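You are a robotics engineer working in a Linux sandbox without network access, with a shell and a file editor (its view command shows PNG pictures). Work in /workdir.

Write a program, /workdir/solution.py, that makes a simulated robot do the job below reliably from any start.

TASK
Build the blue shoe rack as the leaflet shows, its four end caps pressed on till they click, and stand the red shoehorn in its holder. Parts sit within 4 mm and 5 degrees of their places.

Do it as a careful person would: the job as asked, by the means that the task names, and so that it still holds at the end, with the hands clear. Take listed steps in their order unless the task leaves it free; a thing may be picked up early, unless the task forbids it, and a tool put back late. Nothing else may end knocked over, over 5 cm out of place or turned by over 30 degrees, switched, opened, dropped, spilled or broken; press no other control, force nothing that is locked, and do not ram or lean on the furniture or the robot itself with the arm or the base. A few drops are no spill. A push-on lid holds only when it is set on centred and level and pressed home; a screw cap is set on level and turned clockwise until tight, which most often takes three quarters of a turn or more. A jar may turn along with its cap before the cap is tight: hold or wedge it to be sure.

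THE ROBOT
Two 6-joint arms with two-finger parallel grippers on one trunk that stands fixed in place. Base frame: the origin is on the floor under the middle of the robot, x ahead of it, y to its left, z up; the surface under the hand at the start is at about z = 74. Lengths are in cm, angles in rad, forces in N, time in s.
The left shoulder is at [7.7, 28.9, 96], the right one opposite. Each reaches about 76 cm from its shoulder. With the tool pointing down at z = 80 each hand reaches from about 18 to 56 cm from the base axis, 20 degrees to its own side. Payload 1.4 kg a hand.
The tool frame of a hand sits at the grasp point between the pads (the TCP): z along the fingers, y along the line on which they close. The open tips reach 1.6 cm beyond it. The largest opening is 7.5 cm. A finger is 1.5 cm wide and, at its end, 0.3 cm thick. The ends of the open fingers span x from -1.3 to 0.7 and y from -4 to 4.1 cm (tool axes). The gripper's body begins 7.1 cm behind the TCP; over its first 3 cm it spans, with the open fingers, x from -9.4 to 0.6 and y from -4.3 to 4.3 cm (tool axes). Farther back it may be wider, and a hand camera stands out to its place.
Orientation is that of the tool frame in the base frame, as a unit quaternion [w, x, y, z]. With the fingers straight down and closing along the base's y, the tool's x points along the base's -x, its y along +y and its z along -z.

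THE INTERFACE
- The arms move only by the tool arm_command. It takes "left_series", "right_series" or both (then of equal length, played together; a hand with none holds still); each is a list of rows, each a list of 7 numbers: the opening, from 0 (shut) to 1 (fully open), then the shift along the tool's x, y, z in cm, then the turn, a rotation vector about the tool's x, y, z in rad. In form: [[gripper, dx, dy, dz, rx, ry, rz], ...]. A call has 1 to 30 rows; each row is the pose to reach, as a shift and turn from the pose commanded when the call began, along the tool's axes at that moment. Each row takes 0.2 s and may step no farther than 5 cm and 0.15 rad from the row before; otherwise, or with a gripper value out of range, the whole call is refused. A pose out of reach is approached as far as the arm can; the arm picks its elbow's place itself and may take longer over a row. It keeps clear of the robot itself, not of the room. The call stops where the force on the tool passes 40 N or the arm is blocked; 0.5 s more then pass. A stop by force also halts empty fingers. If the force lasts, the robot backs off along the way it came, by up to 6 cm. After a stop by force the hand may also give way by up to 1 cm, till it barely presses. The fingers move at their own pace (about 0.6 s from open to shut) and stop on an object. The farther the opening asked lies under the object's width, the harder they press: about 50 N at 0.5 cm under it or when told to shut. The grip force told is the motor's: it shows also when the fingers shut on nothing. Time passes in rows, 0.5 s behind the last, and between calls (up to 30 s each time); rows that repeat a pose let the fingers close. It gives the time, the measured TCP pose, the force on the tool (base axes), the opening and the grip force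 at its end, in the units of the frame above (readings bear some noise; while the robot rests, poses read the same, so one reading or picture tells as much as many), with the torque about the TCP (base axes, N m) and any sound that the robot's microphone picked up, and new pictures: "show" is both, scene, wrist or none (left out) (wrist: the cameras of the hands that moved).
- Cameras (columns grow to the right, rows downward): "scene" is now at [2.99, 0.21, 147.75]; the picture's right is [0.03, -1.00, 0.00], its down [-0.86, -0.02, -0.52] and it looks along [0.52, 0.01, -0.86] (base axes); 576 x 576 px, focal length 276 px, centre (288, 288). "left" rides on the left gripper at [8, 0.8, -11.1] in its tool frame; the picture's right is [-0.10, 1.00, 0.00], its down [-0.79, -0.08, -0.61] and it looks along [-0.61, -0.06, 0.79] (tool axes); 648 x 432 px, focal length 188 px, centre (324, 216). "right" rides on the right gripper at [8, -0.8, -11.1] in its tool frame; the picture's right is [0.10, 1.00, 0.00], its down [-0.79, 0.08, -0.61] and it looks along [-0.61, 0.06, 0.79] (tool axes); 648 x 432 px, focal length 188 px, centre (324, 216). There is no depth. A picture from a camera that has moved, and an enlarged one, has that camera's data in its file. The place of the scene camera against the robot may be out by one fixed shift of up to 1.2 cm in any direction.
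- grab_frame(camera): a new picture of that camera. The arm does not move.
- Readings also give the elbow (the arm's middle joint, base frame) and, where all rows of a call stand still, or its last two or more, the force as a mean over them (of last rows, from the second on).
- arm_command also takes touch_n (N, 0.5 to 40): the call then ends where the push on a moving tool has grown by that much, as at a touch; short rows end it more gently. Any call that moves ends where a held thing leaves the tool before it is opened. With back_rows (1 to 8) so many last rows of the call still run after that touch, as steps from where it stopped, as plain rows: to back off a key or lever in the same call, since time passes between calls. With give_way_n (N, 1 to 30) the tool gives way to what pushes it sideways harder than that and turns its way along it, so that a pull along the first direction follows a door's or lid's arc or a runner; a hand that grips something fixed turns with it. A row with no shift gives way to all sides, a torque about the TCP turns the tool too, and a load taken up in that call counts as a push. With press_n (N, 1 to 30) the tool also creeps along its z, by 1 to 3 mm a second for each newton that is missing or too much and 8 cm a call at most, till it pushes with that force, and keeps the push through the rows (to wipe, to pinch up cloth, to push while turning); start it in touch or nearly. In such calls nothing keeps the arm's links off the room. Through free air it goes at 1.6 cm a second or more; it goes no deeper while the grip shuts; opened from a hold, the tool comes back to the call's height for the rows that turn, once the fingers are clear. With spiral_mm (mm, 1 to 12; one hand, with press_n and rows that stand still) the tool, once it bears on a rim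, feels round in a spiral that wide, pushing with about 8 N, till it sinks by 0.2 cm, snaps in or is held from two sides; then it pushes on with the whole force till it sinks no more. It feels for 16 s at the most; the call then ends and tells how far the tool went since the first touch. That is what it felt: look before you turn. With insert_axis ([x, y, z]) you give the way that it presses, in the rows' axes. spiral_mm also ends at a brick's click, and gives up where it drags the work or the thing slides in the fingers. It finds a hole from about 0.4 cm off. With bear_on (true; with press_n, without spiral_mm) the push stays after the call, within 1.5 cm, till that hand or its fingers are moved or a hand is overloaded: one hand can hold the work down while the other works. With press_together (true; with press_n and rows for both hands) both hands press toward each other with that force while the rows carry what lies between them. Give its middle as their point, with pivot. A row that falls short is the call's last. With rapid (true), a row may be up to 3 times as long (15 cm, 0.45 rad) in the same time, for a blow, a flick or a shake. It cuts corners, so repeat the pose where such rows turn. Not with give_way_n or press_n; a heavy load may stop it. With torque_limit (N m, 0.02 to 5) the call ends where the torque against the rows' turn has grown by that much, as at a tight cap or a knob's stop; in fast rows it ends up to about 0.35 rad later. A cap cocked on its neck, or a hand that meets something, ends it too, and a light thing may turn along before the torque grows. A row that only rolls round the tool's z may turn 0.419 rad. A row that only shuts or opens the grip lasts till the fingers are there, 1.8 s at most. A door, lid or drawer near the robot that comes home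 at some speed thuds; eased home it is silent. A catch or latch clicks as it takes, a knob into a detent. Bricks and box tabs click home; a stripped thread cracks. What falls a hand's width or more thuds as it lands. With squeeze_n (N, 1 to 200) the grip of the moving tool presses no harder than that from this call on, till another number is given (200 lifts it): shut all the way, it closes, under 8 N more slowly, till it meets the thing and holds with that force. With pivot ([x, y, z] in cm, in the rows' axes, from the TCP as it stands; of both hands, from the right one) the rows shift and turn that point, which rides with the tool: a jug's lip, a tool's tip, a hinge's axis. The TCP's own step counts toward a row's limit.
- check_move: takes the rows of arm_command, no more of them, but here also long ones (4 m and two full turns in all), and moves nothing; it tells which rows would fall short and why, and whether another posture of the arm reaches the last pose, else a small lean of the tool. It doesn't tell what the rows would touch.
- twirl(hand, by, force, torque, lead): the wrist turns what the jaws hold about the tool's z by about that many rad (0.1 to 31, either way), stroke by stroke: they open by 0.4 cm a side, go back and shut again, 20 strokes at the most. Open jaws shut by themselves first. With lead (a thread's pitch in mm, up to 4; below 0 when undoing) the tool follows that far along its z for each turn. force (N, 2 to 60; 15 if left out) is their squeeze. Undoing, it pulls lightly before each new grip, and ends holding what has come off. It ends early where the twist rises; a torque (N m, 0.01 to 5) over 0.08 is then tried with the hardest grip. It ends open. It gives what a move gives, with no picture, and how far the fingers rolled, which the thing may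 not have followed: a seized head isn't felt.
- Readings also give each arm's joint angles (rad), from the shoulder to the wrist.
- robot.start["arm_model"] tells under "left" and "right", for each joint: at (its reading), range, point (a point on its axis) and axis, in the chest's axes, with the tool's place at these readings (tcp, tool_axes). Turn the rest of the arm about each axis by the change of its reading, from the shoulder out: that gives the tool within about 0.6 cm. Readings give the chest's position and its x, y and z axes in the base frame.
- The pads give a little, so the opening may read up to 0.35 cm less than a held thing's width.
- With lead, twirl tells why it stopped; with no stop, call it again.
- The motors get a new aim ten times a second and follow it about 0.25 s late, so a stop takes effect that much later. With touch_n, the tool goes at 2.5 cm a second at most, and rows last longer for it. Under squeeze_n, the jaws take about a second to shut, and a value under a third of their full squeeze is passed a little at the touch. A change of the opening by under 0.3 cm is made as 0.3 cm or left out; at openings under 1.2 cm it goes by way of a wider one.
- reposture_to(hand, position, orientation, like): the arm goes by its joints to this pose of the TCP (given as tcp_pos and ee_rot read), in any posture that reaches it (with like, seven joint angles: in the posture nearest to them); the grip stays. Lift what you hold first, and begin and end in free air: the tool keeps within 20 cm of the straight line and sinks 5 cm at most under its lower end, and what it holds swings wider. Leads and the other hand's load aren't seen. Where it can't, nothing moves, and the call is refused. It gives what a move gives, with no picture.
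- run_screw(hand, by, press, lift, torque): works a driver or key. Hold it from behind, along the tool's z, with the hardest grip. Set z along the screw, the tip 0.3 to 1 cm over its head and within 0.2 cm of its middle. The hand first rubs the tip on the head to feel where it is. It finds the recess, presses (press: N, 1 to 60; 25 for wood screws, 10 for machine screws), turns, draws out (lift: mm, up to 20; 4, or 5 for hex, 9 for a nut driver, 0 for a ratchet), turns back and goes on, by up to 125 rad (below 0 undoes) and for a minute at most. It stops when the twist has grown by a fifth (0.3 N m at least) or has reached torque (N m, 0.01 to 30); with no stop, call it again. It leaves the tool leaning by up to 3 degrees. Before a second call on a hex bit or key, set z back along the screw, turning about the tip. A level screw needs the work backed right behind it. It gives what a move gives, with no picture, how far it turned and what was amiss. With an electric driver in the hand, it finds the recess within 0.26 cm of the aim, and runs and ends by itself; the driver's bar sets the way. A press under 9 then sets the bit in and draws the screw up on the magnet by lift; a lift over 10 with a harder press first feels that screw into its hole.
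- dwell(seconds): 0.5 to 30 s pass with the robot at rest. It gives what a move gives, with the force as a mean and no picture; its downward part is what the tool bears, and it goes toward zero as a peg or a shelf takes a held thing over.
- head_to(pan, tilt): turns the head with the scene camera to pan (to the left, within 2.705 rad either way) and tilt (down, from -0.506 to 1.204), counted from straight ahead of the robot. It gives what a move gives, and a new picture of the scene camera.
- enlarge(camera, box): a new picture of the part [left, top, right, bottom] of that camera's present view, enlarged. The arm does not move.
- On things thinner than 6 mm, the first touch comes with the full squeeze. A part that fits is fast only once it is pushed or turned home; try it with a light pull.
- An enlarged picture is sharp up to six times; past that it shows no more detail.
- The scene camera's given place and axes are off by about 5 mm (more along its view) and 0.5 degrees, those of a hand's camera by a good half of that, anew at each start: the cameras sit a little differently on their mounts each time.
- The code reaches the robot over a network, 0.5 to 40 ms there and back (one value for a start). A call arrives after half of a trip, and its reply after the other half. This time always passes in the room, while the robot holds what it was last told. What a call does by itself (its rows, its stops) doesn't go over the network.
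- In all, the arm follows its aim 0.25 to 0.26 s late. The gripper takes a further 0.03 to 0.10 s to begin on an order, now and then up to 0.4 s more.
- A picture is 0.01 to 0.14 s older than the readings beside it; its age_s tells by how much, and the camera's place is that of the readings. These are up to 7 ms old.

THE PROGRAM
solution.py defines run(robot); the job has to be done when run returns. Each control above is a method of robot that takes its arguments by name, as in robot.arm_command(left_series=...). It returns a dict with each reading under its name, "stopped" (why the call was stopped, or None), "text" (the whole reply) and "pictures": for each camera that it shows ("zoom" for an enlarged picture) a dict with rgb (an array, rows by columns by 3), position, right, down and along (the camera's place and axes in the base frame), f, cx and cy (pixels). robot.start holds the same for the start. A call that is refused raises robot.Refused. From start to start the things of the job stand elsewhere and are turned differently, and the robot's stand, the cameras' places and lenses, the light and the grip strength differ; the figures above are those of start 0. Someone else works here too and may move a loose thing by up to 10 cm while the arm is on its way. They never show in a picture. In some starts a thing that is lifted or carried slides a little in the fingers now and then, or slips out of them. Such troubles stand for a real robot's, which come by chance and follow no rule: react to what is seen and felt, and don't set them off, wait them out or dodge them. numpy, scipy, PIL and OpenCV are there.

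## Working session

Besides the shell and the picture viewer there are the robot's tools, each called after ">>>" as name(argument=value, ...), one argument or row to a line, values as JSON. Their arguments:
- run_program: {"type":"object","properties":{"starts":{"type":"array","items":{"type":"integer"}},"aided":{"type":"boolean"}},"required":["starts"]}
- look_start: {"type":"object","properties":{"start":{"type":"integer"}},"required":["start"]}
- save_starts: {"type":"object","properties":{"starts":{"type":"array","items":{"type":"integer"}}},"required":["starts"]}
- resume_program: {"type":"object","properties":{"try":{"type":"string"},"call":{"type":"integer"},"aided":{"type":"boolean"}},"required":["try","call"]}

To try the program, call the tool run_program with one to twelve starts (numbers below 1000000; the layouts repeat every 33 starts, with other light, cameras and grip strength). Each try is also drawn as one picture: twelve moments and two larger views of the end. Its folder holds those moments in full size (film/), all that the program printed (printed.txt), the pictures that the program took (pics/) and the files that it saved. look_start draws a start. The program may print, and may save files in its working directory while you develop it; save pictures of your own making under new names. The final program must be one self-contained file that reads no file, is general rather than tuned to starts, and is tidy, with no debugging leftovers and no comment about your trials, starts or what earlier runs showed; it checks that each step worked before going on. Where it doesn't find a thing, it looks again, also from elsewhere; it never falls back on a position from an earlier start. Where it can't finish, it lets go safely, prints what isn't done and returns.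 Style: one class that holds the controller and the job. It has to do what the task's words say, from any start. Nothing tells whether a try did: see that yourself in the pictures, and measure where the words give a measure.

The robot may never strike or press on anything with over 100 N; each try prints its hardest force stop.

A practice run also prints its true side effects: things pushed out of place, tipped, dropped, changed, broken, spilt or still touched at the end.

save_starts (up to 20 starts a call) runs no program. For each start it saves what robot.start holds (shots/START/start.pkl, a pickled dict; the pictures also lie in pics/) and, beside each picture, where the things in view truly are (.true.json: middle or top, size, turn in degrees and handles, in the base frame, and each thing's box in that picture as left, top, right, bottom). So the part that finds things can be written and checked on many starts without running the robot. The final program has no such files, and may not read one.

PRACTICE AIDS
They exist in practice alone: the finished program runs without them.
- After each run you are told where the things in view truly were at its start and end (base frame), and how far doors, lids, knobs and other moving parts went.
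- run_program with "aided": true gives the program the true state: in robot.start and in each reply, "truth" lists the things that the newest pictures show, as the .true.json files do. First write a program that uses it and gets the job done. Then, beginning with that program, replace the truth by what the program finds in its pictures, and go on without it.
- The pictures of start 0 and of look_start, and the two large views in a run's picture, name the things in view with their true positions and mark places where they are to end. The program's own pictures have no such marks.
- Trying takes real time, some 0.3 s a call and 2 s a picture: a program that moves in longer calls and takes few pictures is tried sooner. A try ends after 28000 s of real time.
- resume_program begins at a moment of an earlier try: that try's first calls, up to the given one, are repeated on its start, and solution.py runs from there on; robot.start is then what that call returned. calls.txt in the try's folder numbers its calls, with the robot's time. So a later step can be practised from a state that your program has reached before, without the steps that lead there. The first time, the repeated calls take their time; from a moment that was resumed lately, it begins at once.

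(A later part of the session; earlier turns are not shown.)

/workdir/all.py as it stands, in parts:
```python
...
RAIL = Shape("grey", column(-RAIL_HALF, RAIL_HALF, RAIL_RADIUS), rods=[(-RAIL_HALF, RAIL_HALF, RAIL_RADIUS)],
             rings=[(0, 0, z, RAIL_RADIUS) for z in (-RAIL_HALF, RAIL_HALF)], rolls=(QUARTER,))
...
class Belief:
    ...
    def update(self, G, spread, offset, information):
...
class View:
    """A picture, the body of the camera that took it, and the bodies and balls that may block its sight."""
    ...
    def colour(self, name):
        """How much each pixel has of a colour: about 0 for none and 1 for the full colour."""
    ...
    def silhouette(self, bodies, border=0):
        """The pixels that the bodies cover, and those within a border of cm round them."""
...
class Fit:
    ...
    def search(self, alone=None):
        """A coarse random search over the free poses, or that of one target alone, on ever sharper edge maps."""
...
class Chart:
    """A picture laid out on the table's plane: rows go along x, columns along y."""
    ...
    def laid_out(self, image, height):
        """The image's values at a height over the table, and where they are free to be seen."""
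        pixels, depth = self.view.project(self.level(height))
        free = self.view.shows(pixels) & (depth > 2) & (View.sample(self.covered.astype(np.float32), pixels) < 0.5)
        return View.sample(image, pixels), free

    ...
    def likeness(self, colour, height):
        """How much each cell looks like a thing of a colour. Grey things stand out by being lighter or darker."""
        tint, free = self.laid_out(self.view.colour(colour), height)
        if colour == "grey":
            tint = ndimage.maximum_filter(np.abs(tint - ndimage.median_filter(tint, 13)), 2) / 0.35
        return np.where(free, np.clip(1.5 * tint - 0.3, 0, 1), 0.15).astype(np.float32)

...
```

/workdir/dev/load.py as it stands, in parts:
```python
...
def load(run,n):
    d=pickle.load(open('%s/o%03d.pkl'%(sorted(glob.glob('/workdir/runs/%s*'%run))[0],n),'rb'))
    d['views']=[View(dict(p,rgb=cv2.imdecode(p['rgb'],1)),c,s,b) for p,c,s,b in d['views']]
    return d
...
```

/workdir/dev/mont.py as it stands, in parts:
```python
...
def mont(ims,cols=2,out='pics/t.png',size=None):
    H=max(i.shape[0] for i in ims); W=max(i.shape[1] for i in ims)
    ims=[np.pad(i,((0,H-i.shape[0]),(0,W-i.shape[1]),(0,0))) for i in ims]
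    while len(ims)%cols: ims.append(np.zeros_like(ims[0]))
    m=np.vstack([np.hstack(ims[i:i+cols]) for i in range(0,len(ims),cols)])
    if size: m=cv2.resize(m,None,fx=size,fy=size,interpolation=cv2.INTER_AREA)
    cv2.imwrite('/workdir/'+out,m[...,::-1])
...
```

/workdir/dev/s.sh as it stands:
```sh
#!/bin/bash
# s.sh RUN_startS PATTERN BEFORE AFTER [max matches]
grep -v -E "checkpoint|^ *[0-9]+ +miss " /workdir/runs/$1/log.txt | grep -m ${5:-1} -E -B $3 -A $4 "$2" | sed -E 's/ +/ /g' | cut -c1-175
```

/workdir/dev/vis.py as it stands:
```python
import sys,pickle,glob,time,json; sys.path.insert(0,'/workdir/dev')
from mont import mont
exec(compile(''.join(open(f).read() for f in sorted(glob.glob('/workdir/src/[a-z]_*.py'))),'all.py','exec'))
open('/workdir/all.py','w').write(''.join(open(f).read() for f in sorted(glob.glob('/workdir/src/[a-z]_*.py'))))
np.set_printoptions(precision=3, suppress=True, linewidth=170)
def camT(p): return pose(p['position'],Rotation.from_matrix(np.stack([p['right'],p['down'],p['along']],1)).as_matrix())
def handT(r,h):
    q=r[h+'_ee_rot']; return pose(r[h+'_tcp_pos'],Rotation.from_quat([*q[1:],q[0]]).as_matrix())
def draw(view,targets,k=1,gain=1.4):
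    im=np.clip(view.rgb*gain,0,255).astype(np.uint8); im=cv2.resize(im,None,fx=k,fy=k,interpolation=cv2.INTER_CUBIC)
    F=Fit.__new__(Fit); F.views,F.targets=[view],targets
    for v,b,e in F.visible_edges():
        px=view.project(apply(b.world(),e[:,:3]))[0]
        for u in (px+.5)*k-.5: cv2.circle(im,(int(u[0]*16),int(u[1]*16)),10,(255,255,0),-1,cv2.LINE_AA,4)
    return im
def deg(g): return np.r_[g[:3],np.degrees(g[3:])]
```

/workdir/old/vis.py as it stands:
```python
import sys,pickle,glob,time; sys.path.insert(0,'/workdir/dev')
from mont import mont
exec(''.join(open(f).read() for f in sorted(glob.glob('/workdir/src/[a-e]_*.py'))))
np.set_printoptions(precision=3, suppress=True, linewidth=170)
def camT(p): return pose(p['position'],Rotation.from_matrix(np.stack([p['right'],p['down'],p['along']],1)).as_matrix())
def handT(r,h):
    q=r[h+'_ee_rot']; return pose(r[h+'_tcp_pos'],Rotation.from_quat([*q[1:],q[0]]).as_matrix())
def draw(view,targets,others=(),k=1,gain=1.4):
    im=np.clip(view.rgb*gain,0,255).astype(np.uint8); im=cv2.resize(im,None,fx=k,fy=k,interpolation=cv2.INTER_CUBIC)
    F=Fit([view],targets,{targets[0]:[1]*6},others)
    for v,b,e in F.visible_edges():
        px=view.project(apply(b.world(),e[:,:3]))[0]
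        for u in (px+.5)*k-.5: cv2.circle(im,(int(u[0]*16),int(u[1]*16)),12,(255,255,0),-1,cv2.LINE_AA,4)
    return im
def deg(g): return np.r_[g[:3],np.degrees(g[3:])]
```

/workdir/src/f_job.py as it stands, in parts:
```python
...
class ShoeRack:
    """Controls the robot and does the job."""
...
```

>>> run_program(
  starts=[1,4,8,13,16,19],
  aided=true,
)

```text
start 1: the program ran to its end; ended at 305 s after 216 calls; force stops 0; side effects: none; picture: runs/022_start1/film.png
truly, at the start (base frame, cm): blue rack foot middle [56.3, -7.3, 75.8], turned -89.0 degrees; steel rail middle [55.6, 38.1, 76.0], turned -8.0 degrees; steel rail middle [55.2, 35.0, 76.0], turned -8.0 degrees; steel rail middle [54.8, 31.9, 76.0], turned -8.0 degrees; steel rail middle [54.3, 28.9, 76.0], turned -8.0 degrees; steel rail middle [53.9, 25.8, 76.0], turned -8.0 degrees; steel rail middle [53.5, 22.7, 76.0], turned -8.0 degrees; steel rail middle [53.1, 19.6, 76.0], turned -8.0 degrees; steel rail middle [52.7, 16.6, 76.0], turned -8.0 degrees; grey rack post middle [48.9, -45.2, 84.1], turned -93.0 degrees; grey rack post middle [53.5, -45.5, 84.1], turned -93.0 degrees; grey rack post middle [58.2, -45.8, 84.1], turned -93.0 degrees; grey rack post middle [62.9, -46.0, 84.1], turned -93.0 degrees; blue side frame middle [52.6, -27.0, 75.3], turned -94.0 degrees; blue side frame middle [28.1, -19.7, 75.3], turned -10.0 degrees; red shoehorn middle [44.1, -45.5, 82.1], turned -93.0 degrees
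truly, at the end (base frame, cm): blue rack foot middle [56.3, -7.3, 75.8], turned -89.0 degrees; steel rail middle [55.6, 38.0, 76.0], turned -8.0 degrees; steel rail middle [55.4, 33.5, 76.8], turned -9.0 degrees; steel rail middle [54.8, 31.9, 76.0], turned -8.0 degrees; steel rail middle [54.3, 28.8, 76.0], turned -8.0 degrees; steel rail middle [53.9, 25.7, 76.0], turned -8.0 degrees; steel rail middle [53.5, 22.6, 76.0], turned -8.0 degrees; steel rail middle [53.1, 19.6, 76.0], turned -8.0 degrees; steel rail middle [52.7, 16.5, 76.0], turned -8.0 degrees; grey rack post middle [37.9, -23.8, 76.1], turned 52.0 degrees; grey rack post middle [53.5, -45.5, 84.1], turned -93.0 degrees; grey rack post middle [58.2, -45.8, 84.1], turned -93.0 degrees; grey rack post middle [62.9, -46.0, 84.1], turned -93.0 degrees; blue side frame middle [52.7, -26.8, 75.3], turned -96.0 degrees; blue side frame middle [33.6, -14.8, 75.3], turned -28.0 degrees; red shoehorn middle [44.1, -45.5, 82.1], turned -93.0 degrees
the rail slipped out of the fingers
the side frame slipped out of the fingers
^^^^^^^^^
  File "solution.py", line 1923, in g
    try: r = f(self, *a, **k)
             ~^^^^^^^^^^^^^^^
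  File "solution.py", line 1404, in review
    self.park()
    ~~~~~~~~~^^
  File "solution.py", line 1243, in park
    self.travel(arm, arm.PARK)
    ~~~~~~~~~~~^^^^^^^^^^^^^^^
  File "solution.py", line 1229, in travel
    self.need(route, "there is no free way for the %s arm" % arm.side)
    ~~~~~~~~~^^^^^^^^^^^^^^^^^^^^^^^^^^^^^^^^^^^^^^^^^^^^^^^^^^^^^^^^^
  File "solution.py", line 1169, in need
    raise Setback(otherwise)
<run_path>.Setback: there is no free way for the right arm

start 4: the program ran to its end; ended at 218 s after 168 calls; force stops 0; side effects: none; picture: runs/022_start4/film.png
truly, at the start (base frame, cm): blue rack foot middle [42.8, 6.9, 75.8], turned -95.0 degrees; steel rail middle [43.7, 51.1, 76.0], turned 10.0 degrees; steel rail middle [44.2, 48.1, 76.0], turned 10.0 degrees; steel rail middle [44.7, 45.0, 76.0], turned 10.0 degrees; steel rail middle [45.3, 41.9, 76.0], turned 10.0 degrees; steel rail middle [45.8, 38.9, 76.0], turned 10.0 degrees; steel rail middle [46.3, 35.8, 76.0], turned 10.0 degrees; steel rail middle [46.9, 32.8, 76.0], turned 10.0 degrees; steel rail middle [47.4, 29.7, 76.0], turned 10.0 degrees; grey rack post middle [50.4, -25.6, 84.1], turned -81.0 degrees; grey rack post middle [55.1, -24.9, 84.1], turned -81.0 degrees; grey rack post middle [59.7, -24.2, 84.1], turned -81.0 degrees; grey rack post middle [64.4, -23.5, 84.1], turned -81.0 degrees; blue side frame middle [61.5, -39.2, 75.3], turned -76.0 degrees; blue side frame middle [56.1, -16.7, 75.3], turned 95.0 degrees; red shoehorn middle [45.9, -26.8, 82.1], turned -81.0 degrees
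truly, at the end (base frame, cm): blue rack foot middle [42.8, 6.9, 75.8], turned -95.0 degrees; steel rail middle [43.7, 51.1, 76.0], turned 10.0 degrees; steel rail middle [44.2, 48.1, 76.0], turned 10.0 degrees; steel rail middle [50.0, 38.5, 76.8], turned 10.0 degrees; steel rail middle [45.3, 41.9, 76.0], turned 10.0 degrees; steel rail middle [45.8, 38.9, 76.0], turned 10.0 degrees; steel rail middle [46.3, 35.8, 76.0], turned 10.0 degrees; steel rail middle [46.9, 32.8, 76.0], turned 10.0 degrees; steel rail middle [47.4, 29.7, 76.0], turned 10.0 degrees; grey rack post middle [22.3, -22.9, 74.8], turned -148.0 degrees; grey rack post middle [55.1, -24.9, 84.1], turned -81.0 degrees; grey rack post middle [59.7, -24.2, 84.1], turned -81.0 degrees; grey rack post middle [64.4, -23.5, 84.1], turned -81.0 degrees; blue side frame middle [61.5, -39.2, 75.3], turned -76.0 degrees; blue side frame middle [55.4, -16.1, 75.3], turned 96.0 degrees; red shoehorn middle [45.9, -26.8, 82.1], turned -81.0 degrees
the rail slipped out of the fingers
the side frame slipped out of the fingers
^^^^^^^^^
  File "solution.py", line 1923, in g
    try: r = f(self, *a, **k)
             ~^^^^^^^^^^^^^^^
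  File "solution.py", line 1404, in review
    self.park()
    ~~~~~~~~~^^
  File "solution.py", line 1243, in park
    self.travel(arm, arm.PARK)
    ~~~~~~~~~~~^^^^^^^^^^^^^^^
  File "solution.py", line 1229, in travel
    self.need(route, "there is no free way for the %s arm" % arm.side)
    ~~~~~~~~~^^^^^^^^^^^^^^^^^^^^^^^^^^^^^^^^^^^^^^^^^^^^^^^^^^^^^^^^^
  File "solution.py", line 1169, in need
    raise Setback(otherwise)
<run_path>.Setback: there is no free way for the right arm

start 8: the program ran to its end; ended at 205 s after 136 calls; force stops 0; side effects: none; picture: runs/022_start8/film.png
truly, at the start (base frame, cm): blue rack foot middle [55.9, 8.8, 75.8], turned -88.0 degrees; steel rail middle [49.0, 52.3, 76.0], turned -5.0 degrees; steel rail middle [48.7, 49.2, 76.0], turned -5.0 degrees; steel rail middle [48.5, 46.1, 76.0], turned -5.0 degrees; steel rail middle [48.2, 43.0, 76.0], turned -5.0 degrees; steel rail middle [48.0, 40.0, 76.0], turned -5.0 degrees; steel rail middle [47.7, 36.9, 76.0], turned -5.0 degrees; steel rail middle [47.5, 33.8, 76.0], turned -5.0 degrees; steel rail middle [47.2, 30.7, 76.0], turned -5.0 degrees; grey rack post middle [59.2, -25.6, 84.1], turned -85.0 degrees; grey rack post middle [63.9, -25.2, 84.1], turned -85.0 degrees; grey rack post middle [68.5, -24.7, 84.1], turned -85.0 degrees; grey rack post middle [73.2, -24.3, 84.1], turned -85.0 degrees; blue side frame middle [50.2, -10.7, 75.3], turned -88.0 degrees; blue side frame middle [50.9, -15.6, 75.3], turned 92.0 degrees; red shoehorn middle [54.6, -26.5, 82.1], turned -85.0 degrees
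truly, at the end (base frame, cm): blue rack foot middle [55.9, 8.8, 75.8], turned -88.0 degrees; steel rail middle [49.0, 52.3, 76.0], turned -5.0 degrees; steel rail middle [48.7, 49.2, 76.0], turned -5.0 degrees; steel rail middle [48.5, 46.1, 76.0], turned -5.0 degrees; steel rail middle [48.2, 43.1, 76.0], turned -5.0 degrees; steel rail middle [48.0, 40.0, 76.0], turned -5.0 degrees; steel rail middle [47.7, 36.9, 76.0], turned -5.0 degrees; steel rail middle [47.5, 33.8, 76.0], turned -5.0 degrees; steel rail middle [47.2, 30.7, 76.0], turned -5.0 degrees; grey rack post middle [29.5, -14.5, 74.8], turned -120.0 degrees; grey rack post middle [63.9, -25.2, 84.1], turned -85.0 degrees; grey rack post middle [68.5, -24.7, 84.1], turned -85.0 degrees; grey rack post middle [73.2, -24.3, 84.1], turned -85.0 degrees; blue side frame middle [49.4, -9.1, 75.3], turned -89.0 degrees; blue side frame middle [50.9, -15.6, 75.3], turned 92.0 degrees; red shoehorn middle [54.6, -26.5, 82.1], turned -85.0 degrees
the rail slipped out of the fingers
the side frame slipped out of the fingers
^^^^^^^^^
  File "solution.py", line 1923, in g
    try: r = f(self, *a, **k)
             ~^^^^^^^^^^^^^^^
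  File "solution.py", line 1404, in review
    self.park()
    ~~~~~~~~~^^
  File "solution.py", line 1243, in park
    self.travel(arm, arm.PARK)
    ~~~~~~~~~~~^^^^^^^^^^^^^^^
  File "solution.py", line 1229, in travel
    self.need(route, "there is no free way for the %s arm" % arm.side)
    ~~~~~~~~~^^^^^^^^^^^^^^^^^^^^^^^^^^^^^^^^^^^^^^^^^^^^^^^^^^^^^^^^^
  File "solution.py", line 1169, in need
    raise Setback(otherwise)
<run_path>.Setback: there is no free way for the right arm

start 13: the program ran to its end; ended at 233 s after 207 calls; force stops 0; side effects: none; picture: runs/022_start13/film.png
truly, at the start (base frame, cm): blue rack foot middle [49.7, 1.1, 75.8], turned -96.0 degrees; steel rail middle [49.6, 44.2, 76.0], turned 0.0 degrees; steel rail middle [49.6, 41.1, 76.0], turned 0.0 degrees; steel rail middle [49.6, 38.0, 76.0], turned 0.0 degrees; steel rail middle [49.6, 34.9, 76.0], turned 0.0 degrees; steel rail middle [49.5, 31.8, 76.0], turned 0.0 degrees; steel rail middle [49.5, 28.7, 76.0], turned 0.0 degrees; steel rail middle [49.5, 25.6, 76.0], turned 0.0 degrees; steel rail middle [49.5, 22.5, 76.0], turned 0.0 degrees; grey rack post middle [43.5, -30.6, 84.1], turned -93.0 degrees; grey rack post middle [48.2, -30.9, 84.1], turned -93.0 degrees; grey rack post middle [52.9, -31.2, 84.1], turned -93.0 degrees; grey rack post middle [57.6, -31.4, 84.1], turned -93.0 degrees; blue side frame middle [54.2, -18.7, 75.3], turned -92.0 degrees; blue side frame middle [51.3, -23.3, 75.3], turned 91.0 degrees; red shoehorn middle [38.8, -30.8, 82.1], turned -93.0 degrees
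truly, at the end (base frame, cm): blue rack foot middle [49.7, 1.1, 75.8], turned -96.0 degrees; steel rail middle [49.6, 44.2, 76.0], turned 0.0 degrees; steel rail middle [51.9, 40.0, 76.6], turned -5.0 degrees; steel rail middle [49.6, 38.0, 76.0], turned 0.0 degrees; steel rail middle [49.6, 34.9, 76.0], turned 0.0 degrees; steel rail middle [49.5, 31.8, 76.0], turned 0.0 degrees; steel rail middle [49.5, 28.7, 76.0], turned 0.0 degrees; steel rail middle [49.5, 25.6, 76.0], turned 0.0 degrees; steel rail middle [49.5, 22.5, 76.0], turned 0.0 degrees; grey rack post middle [28.5, -25.2, 74.8], turned -124.0 degrees; grey rack post middle [48.2, -30.9, 84.1], turned -93.0 degrees; grey rack post middle [52.9, -31.2, 84.1], turned -93.0 degrees; grey rack post middle [57.6, -31.4, 84.1], turned -93.0 degrees; blue side frame middle [55.6, -20.1, 75.3], turned 93.0 degrees; blue side frame middle [51.3, -23.5, 75.3], turned 92.0 degrees; red shoehorn middle [38.8, -30.9, 82.1], turned -93.0 degrees
the rail slipped out of the fingers
the side frame slipped out of the fingers
^^^^^^^^^
  File "solution.py", line 1923, in g
    try: r = f(self, *a, **k)
             ~^^^^^^^^^^^^^^^
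  File "solution.py", line 1404, in review
    self.park()
    ~~~~~~~~~^^
  File "solution.py", line 1243, in park
    self.travel(arm, arm.PARK)
    ~~~~~~~~~~~^^^^^^^^^^^^^^^
  File "solution.py", line 1229, in travel
    self.need(route, "there is no free way for the %s arm" % arm.side)
    ~~~~~~~~~^^^^^^^^^^^^^^^^^^^^^^^^^^^^^^^^^^^^^^^^^^^^^^^^^^^^^^^^^
  File "solution.py", line 1169, in need
    raise Setback(otherwise)
<run_path>.Setback: there is no free way for the right arm

start 16: the program ran to its end; ended at 468 s after 392 calls; force stops 0; side effects: none; picture: runs/022_start16/film.png
truly, at the start (base frame, cm): blue rack foot middle [36.8, 3.8, 75.8], turned 85.0 degrees; steel rail middle [50.4, 48.3, 76.0], turned 3.0 degrees; steel rail middle [50.6, 45.2, 76.0], turned 3.0 degrees; steel rail middle [50.7, 42.1, 76.0], turned 3.0 degrees; steel rail middle [50.9, 39.0, 76.0], turned 3.0 degrees; steel rail middle [51.0, 35.9, 76.0], turned 3.0 degrees; steel rail middle [51.1, 32.8, 76.0], turned 3.0 degrees; steel rail middle [51.3, 29.7, 76.0], turned 3.0 degrees; steel rail middle [51.4, 26.6, 76.0], turned 3.0 degrees; grey rack post middle [55.0, -32.4, 84.1], turned -79.0 degrees; grey rack post middle [59.6, -31.6, 84.1], turned -79.0 degrees; grey rack post middle [64.2, -30.7, 84.1], turned -79.0 degrees; grey rack post middle [68.8, -29.8, 84.1], turned -79.0 degrees; blue side frame middle [51.9, -17.3, 75.3], turned -87.0 degrees; blue side frame middle [48.6, -24.1, 75.3], turned 102.0 degrees; red shoehorn middle [50.4, -33.8, 82.1], turned -79.0 degrees
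truly, at the end (base frame, cm): blue rack foot middle [36.8, 3.8, 75.8], turned 85.0 degrees; steel rail middle [50.4, 48.3, 76.0], turned 3.0 degrees; steel rail middle [50.6, 45.2, 76.0], turned 3.0 degrees; steel rail middle [50.7, 42.1, 76.0], turned 3.0 degrees; steel rail middle [50.9, 39.0, 76.0], turned 3.0 degrees; steel rail middle [51.0, 35.9, 76.0], turned 3.0 degrees; steel rail middle [51.1, 32.8, 76.0], turned 3.0 degrees; steel rail middle [51.4, 19.5, 74.7], turned -4.0 degrees; steel rail middle [51.4, 26.6, 76.0], turned 3.0 degrees; grey rack post middle [45.8, -32.0, 77.2], turned -102.0 degrees; grey rack post middle [59.6, -31.6, 84.1], turned -79.0 degrees; grey rack post middle [64.2, -30.7, 84.1], turned -79.0 degrees; grey rack post middle [68.8, -29.8, 84.1], turned -79.0 degrees; blue side frame middle [51.9, -17.3, 75.3], turned -87.0 degrees; blue side frame middle [48.4, -22.6, 75.3], turned 104.0 degrees; red shoehorn middle [50.5, -33.9, 82.1], turned -79.0 degrees
the rail slipped out of the fingers
the post slipped out of the fingers
the side frame slipped out of the fingers
the end cap slipped out of the fingers
70, in run
    try: (_resumed if RESUME else (lambda r: BODY(ShoeRack(r))) if BODY else _run)(_Robot(robot))
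         ~~~~~~~~~~~~~~~~~~~~~~~~~~~~~~~~~~~~~~~~~~~~~~~~~~~~~~~~~~~~~~~~~~~~~~~~~^^^^^^^^^^^^^^^
  File "solution.py", line 2070, in <lambda>
    try: (_resumed if RESUME else (lambda r: BODY(ShoeRack(r))) if BODY else _run)(_Robot(robot))
                                             ~~~~^^^^^^^^^^^^^
  File "solution.py", line 2081, in BODY
    seat = [s for s in job.seats if s.kind is kind][1]
           ~~~~~~~~~~~~~~~~~~~~~~~~~~~~~~~~~~~~~~~~^^^
IndexError: list index out of range

start 19: the program ran to its end; ended at 261 s after 240 calls; force stops 0; side effects: none; picture: runs/022_start19/film.png
truly, at the start (base frame, cm): blue rack foot middle [47.5, 1.7, 75.8], turned 10.0 degrees; steel rail middle [47.5, 45.1, 76.0], turned 5.0 degrees; steel rail middle [47.8, 42.0, 76.0], turned 5.0 degrees; steel rail middle [48.0, 38.9, 76.0], turned 5.0 degrees; steel rail middle [48.3, 35.8, 76.0], turned 5.0 degrees; steel rail middle [48.6, 32.8, 76.0], turned 5.0 degrees; steel rail middle [48.8, 29.7, 76.0], turned 5.0 degrees; steel rail middle [49.1, 26.6, 76.0], turned 5.0 degrees; steel rail middle [49.4, 23.5, 76.0], turned 5.0 degrees; grey rack post middle [45.7, -32.6, 84.1], turned -85.0 degrees; grey rack post middle [50.4, -32.2, 84.1], turned -85.0 degrees; grey rack post middle [55.1, -31.8, 84.1], turned -85.0 degrees; grey rack post middle [59.8, -31.4, 84.1], turned -85.0 degrees; blue side frame middle [60.2, -17.9, 75.3], turned -102.0 degrees; blue side frame middle [53.2, -26.7, 75.3], turned 95.0 degrees; red shoehorn middle [41.1, -33.5, 82.1], turned -85.0 degrees
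truly, at the end (base frame, cm): blue rack foot middle [47.5, 1.7, 75.8], turned 10.0 degrees; steel rail middle [47.5, 45.1, 76.0], turned 5.0 degrees; steel rail middle [47.8, 42.0, 76.0], turned 5.0 degrees; steel rail middle [48.0, 38.9, 76.0], turned 5.0 degrees; steel rail middle [48.3, 35.8, 76.0], turned 5.0 degrees; steel rail middle [48.7, 32.7, 76.0], turned 5.0 degrees; steel rail middle [48.8, 29.7, 76.0], turned 5.0 degrees; steel rail middle [49.1, 26.6, 76.0], turned 5.0 degrees; steel rail middle [49.4, 23.5, 76.0], turned 5.0 degrees; grey rack post middle [43.4, -24.5, 83.6], turned -79.0 degrees; grey rack post middle [50.4, -32.2, 84.1], turned -85.0 degrees; grey rack post middle [55.1, -31.8, 84.1], turned -85.0 degrees; grey rack post middle [59.8, -31.4, 84.1], turned -85.0 degrees; blue side frame middle [57.1, -13.2, 75.3], turned -94.0 degrees; blue side frame middle [53.2, -26.7, 75.3], turned 95.0 degrees; red shoehorn middle [41.1, -33.5, 82.1], turned -85.0 degrees
the rail slipped out of the fingers
the post slipped out of the fingers
the side frame slipped out of the fingers
the end cap slipped out of the fingers
70, in run
    try: (_resumed if RESUME else (lambda r: BODY(ShoeRack(r))) if BODY else _run)(_Robot(robot))
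         ~~~~~~~~~~~~~~~~~~~~~~~~~~~~~~~~~~~~~~~~~~~~~~~~~~~~~~~~~~~~~~~~~~~~~~~~~^^^^^^^^^^^^^^^
  File "solution.py", line 2070, in <lambda>
    try: (_resumed if RESUME else (lambda r: BODY(ShoeRack(r))) if BODY else _run)(_Robot(robot))
                                             ~~~~^^^^^^^^^^^^^
  File "solution.py", line 2081, in BODY
    seat = [s for s in job.seats if s.kind is kind][1]
           ~~~~~~~~~~~~~~~~~~~~~~~~~~~~~~~~~~~~~~~~^^^
IndexError: list index out of range
```

```bash
cd /workdir; dev/s.sh 022_start4 "survey" 0 125 | grep -v "OK CAP\|OK TRAY\|OK STAND\|search g\|settle"
```

```text
 23 survey c10
 23 scan None c10
 23 guesses FOOT (43.2 7.2 74.0|-96) 1 0.03 0.06
 23 obs#3 OK FOOT 0.97/1468 moved 0.69 
 23 find FOOT(44.0 7.5 74.0|-95) => True
 23 guesses TRAY (46.8 40.0 74.0|-171) 1 0.09 0.09
 23 find TRAY(46.6 39.9 74.0|-170) => True
 23 guesses STAND (56.8 -25.6 74.0|-171) 1 0.22 0.07
 23 find STAND(56.4 -25.4 74.0|9) => True
 23 scan None c15
 23 guesses FRAME (63.2 -39.6 74.0|-78) 1 0.38 0.00 0.16 0.51 0.43 0.24 0.10 0.31
 23 obs#6 OK FRAME 1.00/370 moved 0.11 | FRAME err [0.04 0.02 0. ]
 23 find FRAME(62.8 -39.6 74.0|104) => True
 23 guesses FRAME (58.0 -17.2 74.0|-84) 1 0.04 0.27 0.43 0.18 0.32 0.22 0.07 0.19
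 23 obs#7 OK FRAME 0.97/434 moved 0.10 | FRAME err [ 0.03 -0.05 0. ]
 23 find FRAME(57.4 -17.1 74.0|-85) => True
 23 guesses CAP (49.2 -33.2 74.0|180) 1 0.05 0.05 0.47 0.71 0.35 0.68 0.69 0.64 0.34 0.58 0.27 0.27
 23 find CAP(49.3 -32.8 74.0|-180) => True
 23 guesses CAP (66.8 5.2 74.0|180) 1 0.08 0.08 0.67 0.42 0.71 0.32 0.66 0.57 0.63 0.33 0.26 0.26
 23 find CAP(67.0 5.4 74.0|180) => True
 23 guesses CAP (29.6 -16.8 74.0|180) 1 0.02 0.02 0.65 0.78 0.71 0.70 0.65 0.72 0.54 0.64 0.23 0.23
 23 find CAP(29.8 -16.7 74.0|180) => True
 23 guesses CAP (70.4 -21.2 74.0|180) 1 0.05 0.05 0.61 0.69 0.65 0.32 0.64 0.45 0.54 0.32 0.27 0.27
 23 find CAP(70.4 -20.8 74.0|-180) => True
 23 overlook left c22
 23 path left 2.2 2 to (33.8 12.8 99.0|h-32 t17 l-0) gaps [2.5 2.5]
 39 obs#12 OK FOOT 0.92/1393 TRAY 0.89/314 FRAME 0.70/43 moved 2.97 
 39 overlook left c25
 39 path left 2.2 2 to (35.0 37.1 99.0|h14 t17 l0) gaps [2.5 2.5]
 44 overlook right c27
 44 path left 2.2 2 to (27.2 30.1 111.9|h-26 t43 l14) gaps [2.5 2.5]
 50 path right 2.2 2 to (35.3 -1.6 99.0|h44 t17 l-0) gaps [2.5 2.5]
 58 obs#14 OK FOOT 0.91/1411 STAND 0.98/129 FRAME 0.00/0 moved 1.74 
 58 overlook right c31
 58 path right 2.2 2 to (44.1 -26.3 99.0|h5 t17 l-0) gaps [2.5 2.5]
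 64 lose HORN(46.3 -26.8 74.6|-81) c33
 64 lose POST(55.7 -25.4 74.6|8) c33
 64 lose RAIL(47.2 35.5 76.0|147) c33
 64 review c33
 64 path right 2.2 2 to (27.2 -30.1 111.9|h26 t43 l-14) gaps [2.5 2.5]
 71 obs#16 OK FOOT 0.98/1468 moved 0.02 
 71 obs#19 OK FRAME 0.99/370 moved 0.05 | FRAME err [-0.27 -0.11 0. ]
 71 obs#20 OK FRAME 0.98/434 moved 0.04 | FRAME err [-0.12 -0.14 0. ]
 71 inspect c44
 71 INSPECT 3 FO 0.92
 71 scan None c47
 71 obs#25 OK RAIL 0.82/547 TRAY 0.69/1639 moved 0.17 | RAIL err [ 0.29 -0.04 -0.13]
 71 obs#26 OK POST 0.96/277 STAND 0.93/521 moved 0.02 | POST err [-0.23 -0.15 -0.06]
 71 obs#27 OK HORN 0.65/318 STAND 0.92/777 moved 0.54 | HORN err [-0.22 -0.17 -0.08]
 71 pick Plan(0.1 left RAIL@(45.8 44.6 76.6|h9 t0 l0) ->(45.8 44.6 76.0|146)) c56
 71 path left 2.2 2 to (45.8 44.6 81.6|h9 t0 l0) gaps [2.5 2.5]
 98 fingers 0 -> 1.18 F [-6.9 -2.7 3.5]
 100 path left 2.2 3 to (40.0 -3.0 100.0|h-29 t29 l0) gaps [1.67 2.5 ]
 102 FORCED DROP 11.1 RAIL(51.1 37.1 83.9|1)
 106 lose RAIL(51.2 37.1 83.9|1) c69
 106 cmd 6 {} at [50.13 37.44 84.02] lag [ 0.05 0.11 -0.42] F [5.9 0.5 0.3] w 0.0 None | 
 106 review c69
 106 path left 2.2 2 to (27.2 30.1 111.9|h-26 t43 l14) gaps [2.5 2.5]
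 114 obs#30 OK FOOT 0.98/1468 moved 0.02 
 114 obs#33 OK FRAME 0.99/370 moved 0.01 | FRAME err [-0.35 -0.14 0. ]
 114 obs#34 OK FRAME 0.98/434 moved 0.00 | FRAME err [-0.16 -0.16 0. ]
 114 inspect c80
 114 INSPECT 3 FO 0.93
 114 scan None c83
 114 obs#39 FAIL RAIL 0.28/315 TRAY 0.71/1181 moved 0.00 | RAIL err [-0.34 2.98 0. ]
 114 guesses RAIL (33.6 -48.8 74.7|-174) 2 0.53 0.53
 114 guesses RAIL (33.0 -47.8 76.2|-174) 2 0.57 0.56
 114 guesses RAIL (32.4 -46.8 77.7|-174) 2 0.58 0.59
 114 guesses RAIL (65.6 -45.6 74.7|-177) 3 0.51 0.55
 114 guesses RAIL (64.3 -44.7 76.2|-177) 3 0.64 0.57
 114 guesses RAIL (63.1 -43.7 77.7|-177) 3 0.59 0.66
 114 guesses RAIL (73.2 -44.8 74.7|-174) 3 0.51 0.52
 114 guesses RAIL (71.8 -43.9 76.2|-174) 3 0.59 0.57
 114 guesses RAIL (70.4 -43.0 77.7|-174) 3 0.59 0.56
 114 guesses RAIL (41.6 -48.0 74.7|-174) 2 0.61 0.59
 114 guesses RAIL (40.8 -47.0 76.2|-174) 2 0.63 0.62
 114 guesses RAIL (40.0 -46.0 77.7|-174) 2 0.62 0.62
 114 obs none RAIL(45.7 44.6 76.0|146)
 114 find RAIL(45.7 44.6 76.0|146) => False
 114 scan right c96
 114 obs#41 OK FOOT 0.89/1390 TRAY 0.64/519 STAND 0.95/278 moved 0.22 
 114 obs#42 FAIL RAIL 0.26/329 TRAY 0.78/1187 moved 0.00 | RAIL err [-0.18 2.98 0. ]
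 114 guesses RAIL (65.6 -45.6 74.7|-174) 3 0.50 0.47
 114 guesses RAIL (63.7 -45.2 76.2|-174) 3 0.56 0.54
 114 guesses RAIL (61.8 -44.9 77.7|-174) 3 0.60 0.59
 114 guesses RAIL (73.2 -44.8 74.7|-174) 3 0.52 0.52
 114 guesses RAIL (71.0 -44.5 76.2|-174) 3 0.57 0.62
 114 guesses RAIL (68.8 -44.1 77.7|-174) 3 0.56 0.57
 114 guesses RAIL (80.8 -44.0 74.7|-174) 3 0.49 0.50
 114 guesses RAIL (78.3 -43.7 76.2|-174) 3 0.53 0.55
 114 guesses RAIL (75.9 -43.4 77.7|-174) 3 0.57 0.55
 114 guesses RAIL (58.0 -46.4 74.7|-177) 3 0.61 0.60
```

```bash
cd /workdir; for s in 1 4 8 13 16 19; do echo "== $s"; grep -E "FORCED|find (RAIL|POST).*True|KNOWN|obs.*(HORN|RAIL 0|POST 0).*(TRAY|STAND)|None to|Setback" runs/022_start$s/log.txt | grep -v "FAIL RAIL\|FAIL POST" | sed -E 's/ +/ /g' | cut -c1-130 | grep -v KNOWN | uniq; grep -o "LOST.*" runs/022_start$s/log.txt | tr '\n' ' '; done
```

```text
== 1
 82 obs#40 OK RAIL 0.77/620 TRAY 0.70/2100 moved 0.21 | RAIL err [ 0.31 0.03 -0.17]
 82 obs#41 OK POST 0.91/224 STAND 0.94/417 moved 0.06 | POST err [-0.1 -0.02 -0.1 ]
 82 obs#42 OK HORN 0.53/109 STAND 0.96/229 moved 0.29 | HORN err [-0.2 0.36 0.12]
 127 FORCED DROP 3.3 RAIL(54.7 33.4 79.9|10)
 140 find RAIL(54.0 31.9 74.6|-6) => True
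 184 obs#75 OK POST 0.78/139 STAND 0.97/207 moved 0.10 | POST err [-0.15 0.02 -0.07]
 189 obs#76 OK POST 0.90/102 STAND 0.75/159 moved 0.07 | POST err [-0.14 0.02 -0.08]
 197 FORCED DROP 3.1 POST(48.2 -45.7 77.7|-3)
 301 FORCED DROP 10.2 FRAME(31.6 -14.9 83.1|163)
 305 path right 2.2 None to (27.2 -30.1 111.9|h26 t43 l-14) gaps [-0.61 2.5 ]
 305 path right 1.4 None to (27.2 -30.1 111.9|h26 t43 l-14) gaps [-0.61 2.5 ]
 305 path right 0.8 None to (27.2 -30.1 111.9|h26 t43 l-14) gaps [-0.61 2.5 ]
 305 path right 0.4 None to (27.2 -30.1 111.9|h26 t43 l-14) gaps [-0.61 2.5 ]
 305 !! Setback there is no free way for the right arm
 raise Setback(otherwise)
<run_path>.Setback: there is no free way for the right arm
LOST [] LOST ['CAP'] == 4
 71 obs#25 OK RAIL 0.82/547 TRAY 0.69/1639 moved 0.17 | RAIL err [ 0.29 -0.04 -0.13]
 71 obs#26 OK POST 0.96/277 STAND 0.93/521 moved 0.02 | POST err [-0.23 -0.15 -0.06]
 71 obs#27 OK HORN 0.65/318 STAND 0.92/777 moved 0.54 | HORN err [-0.22 -0.17 -0.08]
 102 FORCED DROP 11.1 RAIL(51.1 37.1 83.9|1)
 114 find RAIL(51.2 38.2 76.6|-169) => True
 149 obs#47 OK POST 0.88/114 STAND 0.95/204 moved 0.12 | POST err [-0. -0.12 -0.08]
 154 obs#48 OK POST 0.91/90 STAND 0.93/143 moved 0.05 | POST err [ 0.01 -0.12 -0.08]
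 159 FORCED DROP 8.0 POST(51.7 -25.3 82.7|9)
 214 FORCED DROP 6.2 FRAME(56.3 -16.3 80.8|-84)
 218 path right 2.2 None to (27.2 -30.1 111.9|h26 t43 l-14) gaps [-0.61 2.5 ]
 218 path right 1.4 None to (27.2 -30.1 111.9|h26 t43 l-14) gaps [-0.61 2.5 ]
 218 path right 0.8 None to (27.2 -30.1 111.9|h26 t43 l-14) gaps [-0.61 2.5 ]
 218 path right 0.4 None to (27.2 -30.1 111.9|h26 t43 l-14) gaps [-0.61 2.5 ]
 218 !! Setback there is no free way for the right arm
 raise Setback(otherwise)
<run_path>.Setback: there is no free way for the right arm
LOST [] LOST [] == 8
 73 obs#26 OK RAIL 0.75/394 TRAY 0.59/1062 moved 0.13 | RAIL err [-0.63 -0.18 0.09]
 73 obs#27 OK POST 0.99/278 STAND 0.92/556 moved 0.01 | POST err [ 0.38 0.13 -0.07]
 73 obs#28 OK HORN 0.69/328 STAND 0.84/814 moved 0.28 | HORN err [ 0.29 0.04 -0.03]
 111 FORCED DROP 4.9 RAIL(46.7 34.3 81.1|-95)
 122 obs#41 OK RAIL 0.65/553 TRAY 0.70/1561 moved 0.07 | RAIL err [-0.39 -0.17 0.05]
 136 obs#42 OK POST 0.88/108 STAND 0.95/207 moved 0.29 | POST err [ 0.33 0.07 -0.07]
 141 obs#43 OK POST 0.84/110 STAND 0.95/208 moved 0.22 | POST err [ 0.32 0.04 -0.08]
 146 obs#44 OK POST 0.89/91 STAND 0.90/174 moved 0.05 | POST err [ 0.32 0.03 -0.08]
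 156 FORCED DROP 6.2 POST(58.4 -22.2 80.4|9)
 202 FORCED DROP 10.8 FRAME(48.6 -7.2 85.8|99)
 205 path right 2.2 None to (27.2 -30.1 111.9|h26 t43 l-14) gaps [-0.61 2.5 ]
 205 path right 1.4 None to (27.2 -30.1 111.9|h26 t43 l-14) gaps [-0.61 2.5 ]
 205 path right 0.8 None to (27.2 -30.1 111.9|h26 t43 l-14) gaps [-0.61 2.5 ]
 205 path right 0.4 None to (27.2 -30.1 111.9|h26 t43 l-14) gaps [-0.61 2.5 ]
 205 !! Setback there is no free way for the right arm
 raise Setback(otherwise)
<run_path>.Setback: there is no free way for the right arm
LOST [] LOST [] == 13
 69 obs#37 OK RAIL 0.70/594 TRAY 0.76/1799 moved 0.10 | RAIL err [ 0.33 0.02 -0.04]
 69 obs#38 OK POST 0.96/366 STAND 0.92/628 moved 0.03 | POST err [-0.42 0.05 -0.08]
 69 obs#39 OK HORN 0.67/332 STAND 0.96/629 moved 0.37 | HORN err [-0.48 0.11 0.06]
 107 FORCED DROP 6.2 RAIL(51.0 37.4 81.9|45)
 120 find RAIL(49.3 -47.9 74.7|-67) => True
 150 obs#64 OK POST 0.92/110 STAND 0.93/207 moved 0.24 | POST err [-0.49 0.1 -0.07]
 154 obs#65 OK POST 0.96/96 STAND 0.94/113 moved 0.14 | POST err [-0.49 0.08 -0.08]
 159 FORCED DROP 5.7 POST(43.4 -29.6 80.6|-3)
 183 find RAIL(49.2 25.7 74.6|-2) => True
 230 FORCED DROP 7.5 FRAME(54.1 -17.0 81.2|90)
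 233 path right 2.2 None to (27.2 -30.1 111.9|h26 t43 l-14) gaps [-0.61 2.5 ]
 233 path right 1.4 None to (27.2 -30.1 111.9|h26 t43 l-14) gaps [-0.61 2.5 ]
 233 path right 0.8 None to (27.2 -30.1 111.9|h26 t43 l-14) gaps [-0.61 2.5 ]
 233 path right 0.4 None to (27.2 -30.1 111.9|h26 t43 l-14) gaps [-0.61 2.5 ]
 233 !! Setback there is no free way for the right arm
 raise Setback(otherwise)
<run_path>.Setback: there is no free way for the right arm
LOST [] LOST [] == 16
 73 obs#25 OK RAIL 0.73/514 TRAY 0.80/1732 moved 0.09 | RAIL err [-0.4 0.16 -0.03]
 73 obs#26 OK POST 0.97/278 STAND 0.94/567 moved 0.02 | POST err [ 0.37 0.27 -0.07]
 73 obs#27 OK HORN 0.66/302 STAND 0.87/793 moved 0.19 | HORN err [ 0.43 0.2 -0.01]
 107 FORCED DROP 12.4 RAIL(51.0 23.4 86.5|26)
 120 find RAIL(50.7 19.9 74.6|-3) => True
 156 obs#47 OK POST 0.93/108 STAND 0.96/208 moved 0.15 | POST err [ 0.42 -0.02 -0.08]
 160 obs#48 OK POST 0.94/90 STAND 0.88/163 moved 0.22 | POST err [ 0.43 0. -0.08]
 168 FORCED DROP 3.3 POST(55.5 -32.3 77.7|11)
 172 !! Setback the post slipped out of the fingers
 302 find POST(56.4 27.6 74.8|3) => True
 337 FORCED DROP 7.0 FRAME(48.5 -22.0 81.1|-76)
 383 FORCED DROP 7.2 CAP(41.1 -33.9 81.1|-166)
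LOST [] LOST [] LOST [] LOST ['CAP'] == 19
 68 obs#37 OK RAIL 0.80/621 TRAY 0.83/1953 moved 0.10 | RAIL err [ 0.31 -0.05 -0.03]
 68 obs#38 OK POST 0.98/278 STAND 0.94/500 moved 0.03 | POST err [-0.24 0. -0.1 ]
 68 obs#39 OK HORN 0.64/287 STAND 0.97/583 moved 0.33 | HORN err [-0.23 0.08 -0.01]
 100 FORCED DROP 4.5 RAIL(48.6 31.9 80.5|-92)
 112 obs#52 OK RAIL 0.79/584 TRAY 0.83/1977 moved 0.05 | RAIL err [ 0.12 -0.01 -0.04]
 122 obs#53 OK POST 0.92/110 STAND 0.97/208 moved 0.16 | POST err [-0.3 -0.06 -0.08]
 127 obs#54 OK POST 0.94/90 STAND 0.94/138 moved 0.21 | POST err [-0.24 -0.05 -0.08]
 135 FORCED DROP 10.6 POST(42.8 -25.4 82.6|11)
 145 find POST(35.7 21.9 74.8|6) => True
 201 FORCED DROP 11.7 FRAME(56.8 -14.0 84.3|86)
 248 FORCED DROP 11.3 CAP(46.3 -44.5 85.5|-180)
LOST [] LOST [] LOST [] LOST [] 
```

```bash
cd /workdir/dev; cat >> load.py <<'EOF'
def gload(f):
    d=pickle.load(open(f,'rb')); job=ShoeRack.__new__(ShoeRack); job.__dict__.update(d['job']); d['job']=job
    d['views']=[View(dict(p,rgb=cv2.imdecode(p['rgb'],1)),c,s,b) for p,c,s,b in d['views']]
    return d
def searches(run,name):
    for d in sorted(glob.glob('/workdir/runs/%s'%run)):
        last=None
        for l in open(d+'/log.txt'):
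            if 'search g' in l: last=l.split()[-1]
            elif ' find '+name in l: yield '%s/%s.pkl'%(d,last)
EOF
cat > g1.py <<'EOF'
from load import *
ims=[]
for s in (1,4,13,16):
  for name in ('RAIL','POST'):
    fs=list(searches('022_start%d'%s,name))
    if not fs: continue
    d=gload(fs[0]); job=d['job']; v=d['views'][0]
    ch=Chart(v,job.things+job.scenery)
    a=np.clip(ch.laid_out(v.rgb,1)[0]*1.3,0,255).astype(np.uint8)[::-1,::-1]; b=(ch.likeness('grey',1)*255).astype(np.uint8)[::-1,::-1]
    ims+= [cv2.resize(x,None,fx=1.3,fy=1.3) for x in (a,np.dstack([b]*3))]
mont(ims,4)
EOF
python3 g1.py
```

```text
(no output)
```

View /workdir/pics/t.png

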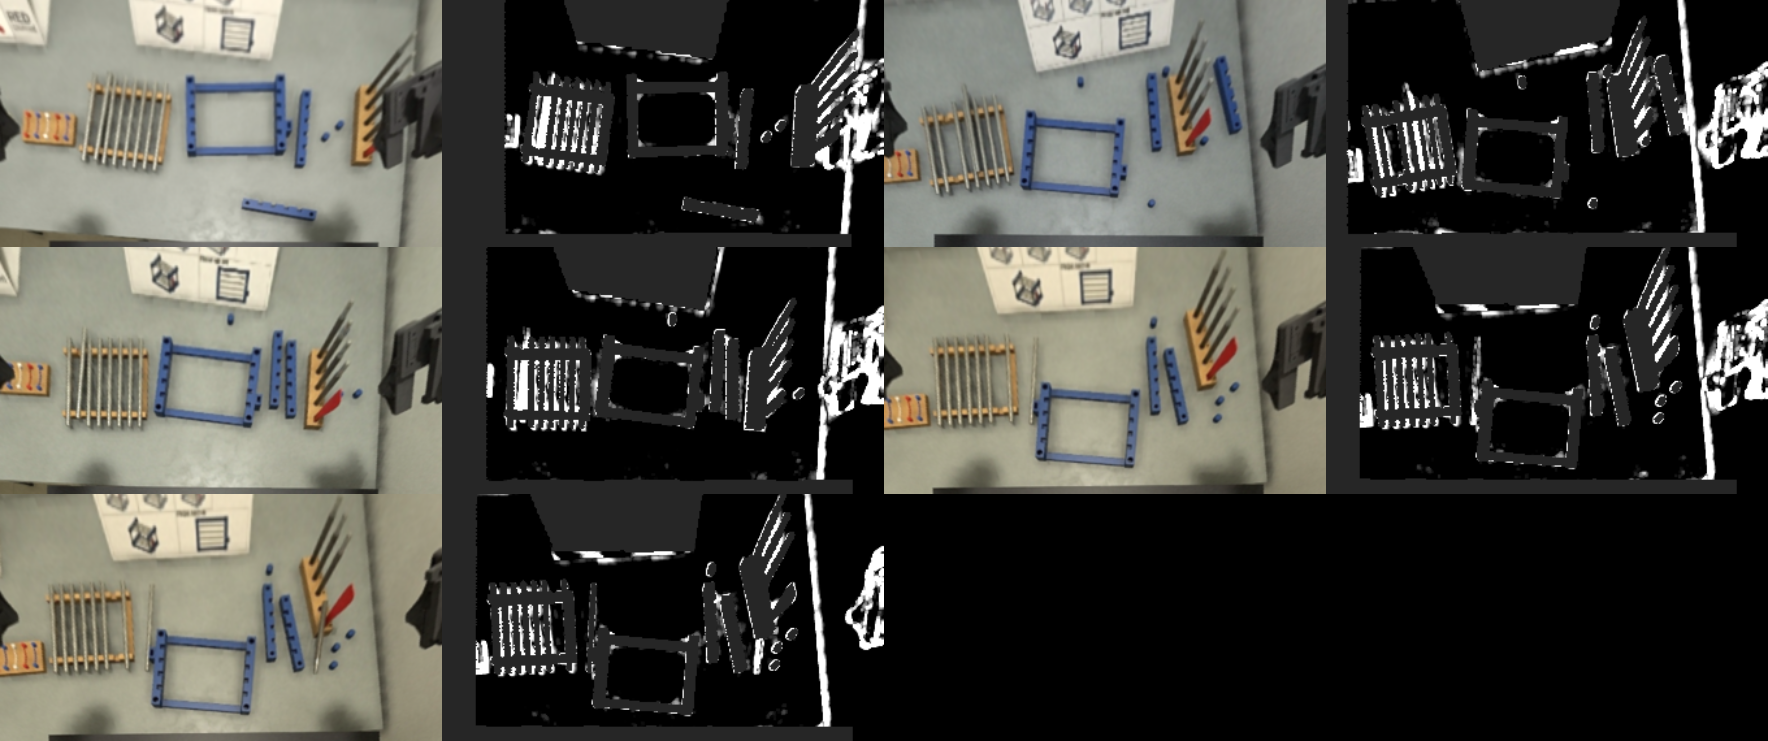

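```bash
cd /workdir/dev; for s in 1 4 13 16; do grep -m1 -o "obs#[0-9]* FAIL RAIL" ../runs/022_start$s/log.txt; done; grep -B4 -E "find (RAIL|POST).*True" ../runs/022_start*/log.txt | grep -E "guesses|obs" | sed -E 's/ +/ /g;s/.*022_//' | cut -c1-90; cat > g2.py <<'EOF'
from load import *
ims=[]
for s in (1,4,13,16):
    n=int(re.search(r'obs#(\d+) FAIL RAIL',open('/workdir/runs/022_start%d/log.txt'%s).read())[1])
    d=load('022_start%d/'%s,n)
    for v in d['views'][:2]:
        g=cv2.GaussianBlur(v.colour('grey'),(0,0),.6); e=np.hypot(cv2.Sobel(g,cv2.CV_32F,1,0),cv2.Sobel(g,cv2.CV_32F,0,1))/8
        e=np.tanh(e/.1); m=v.silhouette(d['things'],0.2)
        x=np.dstack([e*255]*3); x[m]=x[m]*[.6,.2,.2]+[40,0,0]
        ims+=[cv2.resize(i,None,fx=330/i.shape[0],fy=330/i.shape[0],interpolation=cv2.INTER_AREA)[:,-440:] for i in (np.clip(v.rgb*1.3,0,255).astype(np.uint8),x.astype(np.uint8))]
mont(ims,4)
EOF
python3 g2.py
```

```text
obs#62 FAIL RAIL
obs#39 FAIL RAIL
obs#56 FAIL RAIL
obs#39 FAIL RAIL
start1/log.txt- 140 guesses RAIL (55.6 33.1 77.7|-9) 2 0.43 0.55
start1/log.txt- 140 guesses RAIL (49.2 34.4 74.7|-9) 2 0.55 0.26
start1/log.txt- 140 obs#71 OK RAIL 0.82/170 moved 0.42 | RAIL err [ 0.17 0.21 -1.35]
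start13/log.txt- 120 obs#62 FAIL RAIL 0.42/445 TRAY 0.74/1684 moved 0.00 | RAIL err [-1.87
start13/log.txt- 120 guesses RAIL (46.8 -48.4 74.7|-66) 1 0.11 0.11
start13/log.txt- 120 obs#63 OK RAIL 1.00/71 moved 0.30 | RAIL err [ 0.31 -70.09 -1.35]
start13/log.txt- 183 guesses RAIL (41.4 -34.5 76.2|-72) 1 0.79 0.80
start13/log.txt- 183 guesses RAIL (40.4 -31.8 77.7|-72) 1 0.62 0.68
start13/log.txt- 183 obs#83 OK RAIL 0.77/126 moved 0.12 | RAIL err [ 0.19 0.4 -1.35]
start16/log.txt- 120 obs#45 FAIL RAIL 0.20/510 TRAY 0.86/1773 moved 0.00 | RAIL err [-0.09
start16/log.txt- 120 guesses RAIL (50.4 20.4 74.7|-3) 3 0.21 0.21
start16/log.txt- 120 obs#46 OK RAIL 0.82/507 moved 0.11 | RAIL err [-0.24 0.16 -0.05]
start16/log.txt- 302 guesses POST (67.7 16.8 77.8|-84) 3 0.66 0.64
start16/log.txt- 302 guesses POST (56.6 28.1 74.8|-177) 1 0.24 0.33
start16/log.txt- 302 obs#87 OK POST 0.80/76 moved 0.02 | POST err [ 1.61 58.84 -2.42]
start19/log.txt- 145 guesses POST (53.4 24.3 76.3|-174) 1 1.45 0.40
start19/log.txt- 145 guesses POST (52.3 24.8 77.8|-174) 1 0.44 0.37
start19/log.txt- 145 obs#72 OK POST 0.72/92 moved 0.01 | POST err [ 2.24 48.04 -8.82]
start4/log.txt- 114 guesses RAIL (56.4 38.8 74.7|-168) 2 0.54 0.58
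start4/log.txt- 114 guesses RAIL (54.9 38.7 76.2|-168) 2 0.61 0.10
start4/log.txt- 114 obs#46 OK RAIL 0.98/371 moved 0.36 | RAIL err [ 0.55 -0. -0.2 ]Traceback (most recent call last):
  File "/workdir/dev/g2.py", line 5, in <module>
    d=load('022_start%d/'%s,n)
  File "/workdir/dev/load.py", line 5, in load
    d=pickle.load(open('%s/o%03d.pkl'%(sorted(glob.glob('/workdir/runs/%s*'%run))[0],n),'rb'))
                  ~~~~^^^^^^^^^^^^^^^^^^^^^^^^^^^^^^^^^^^^^^^^^^^^^^^^^^^^^^^^^^^^^^^^^^^^^^^
NotADirectoryError: [Errno 20] Not a directory: '/workdir/runs/022_start1/calls.txt/o062.pkl'
```

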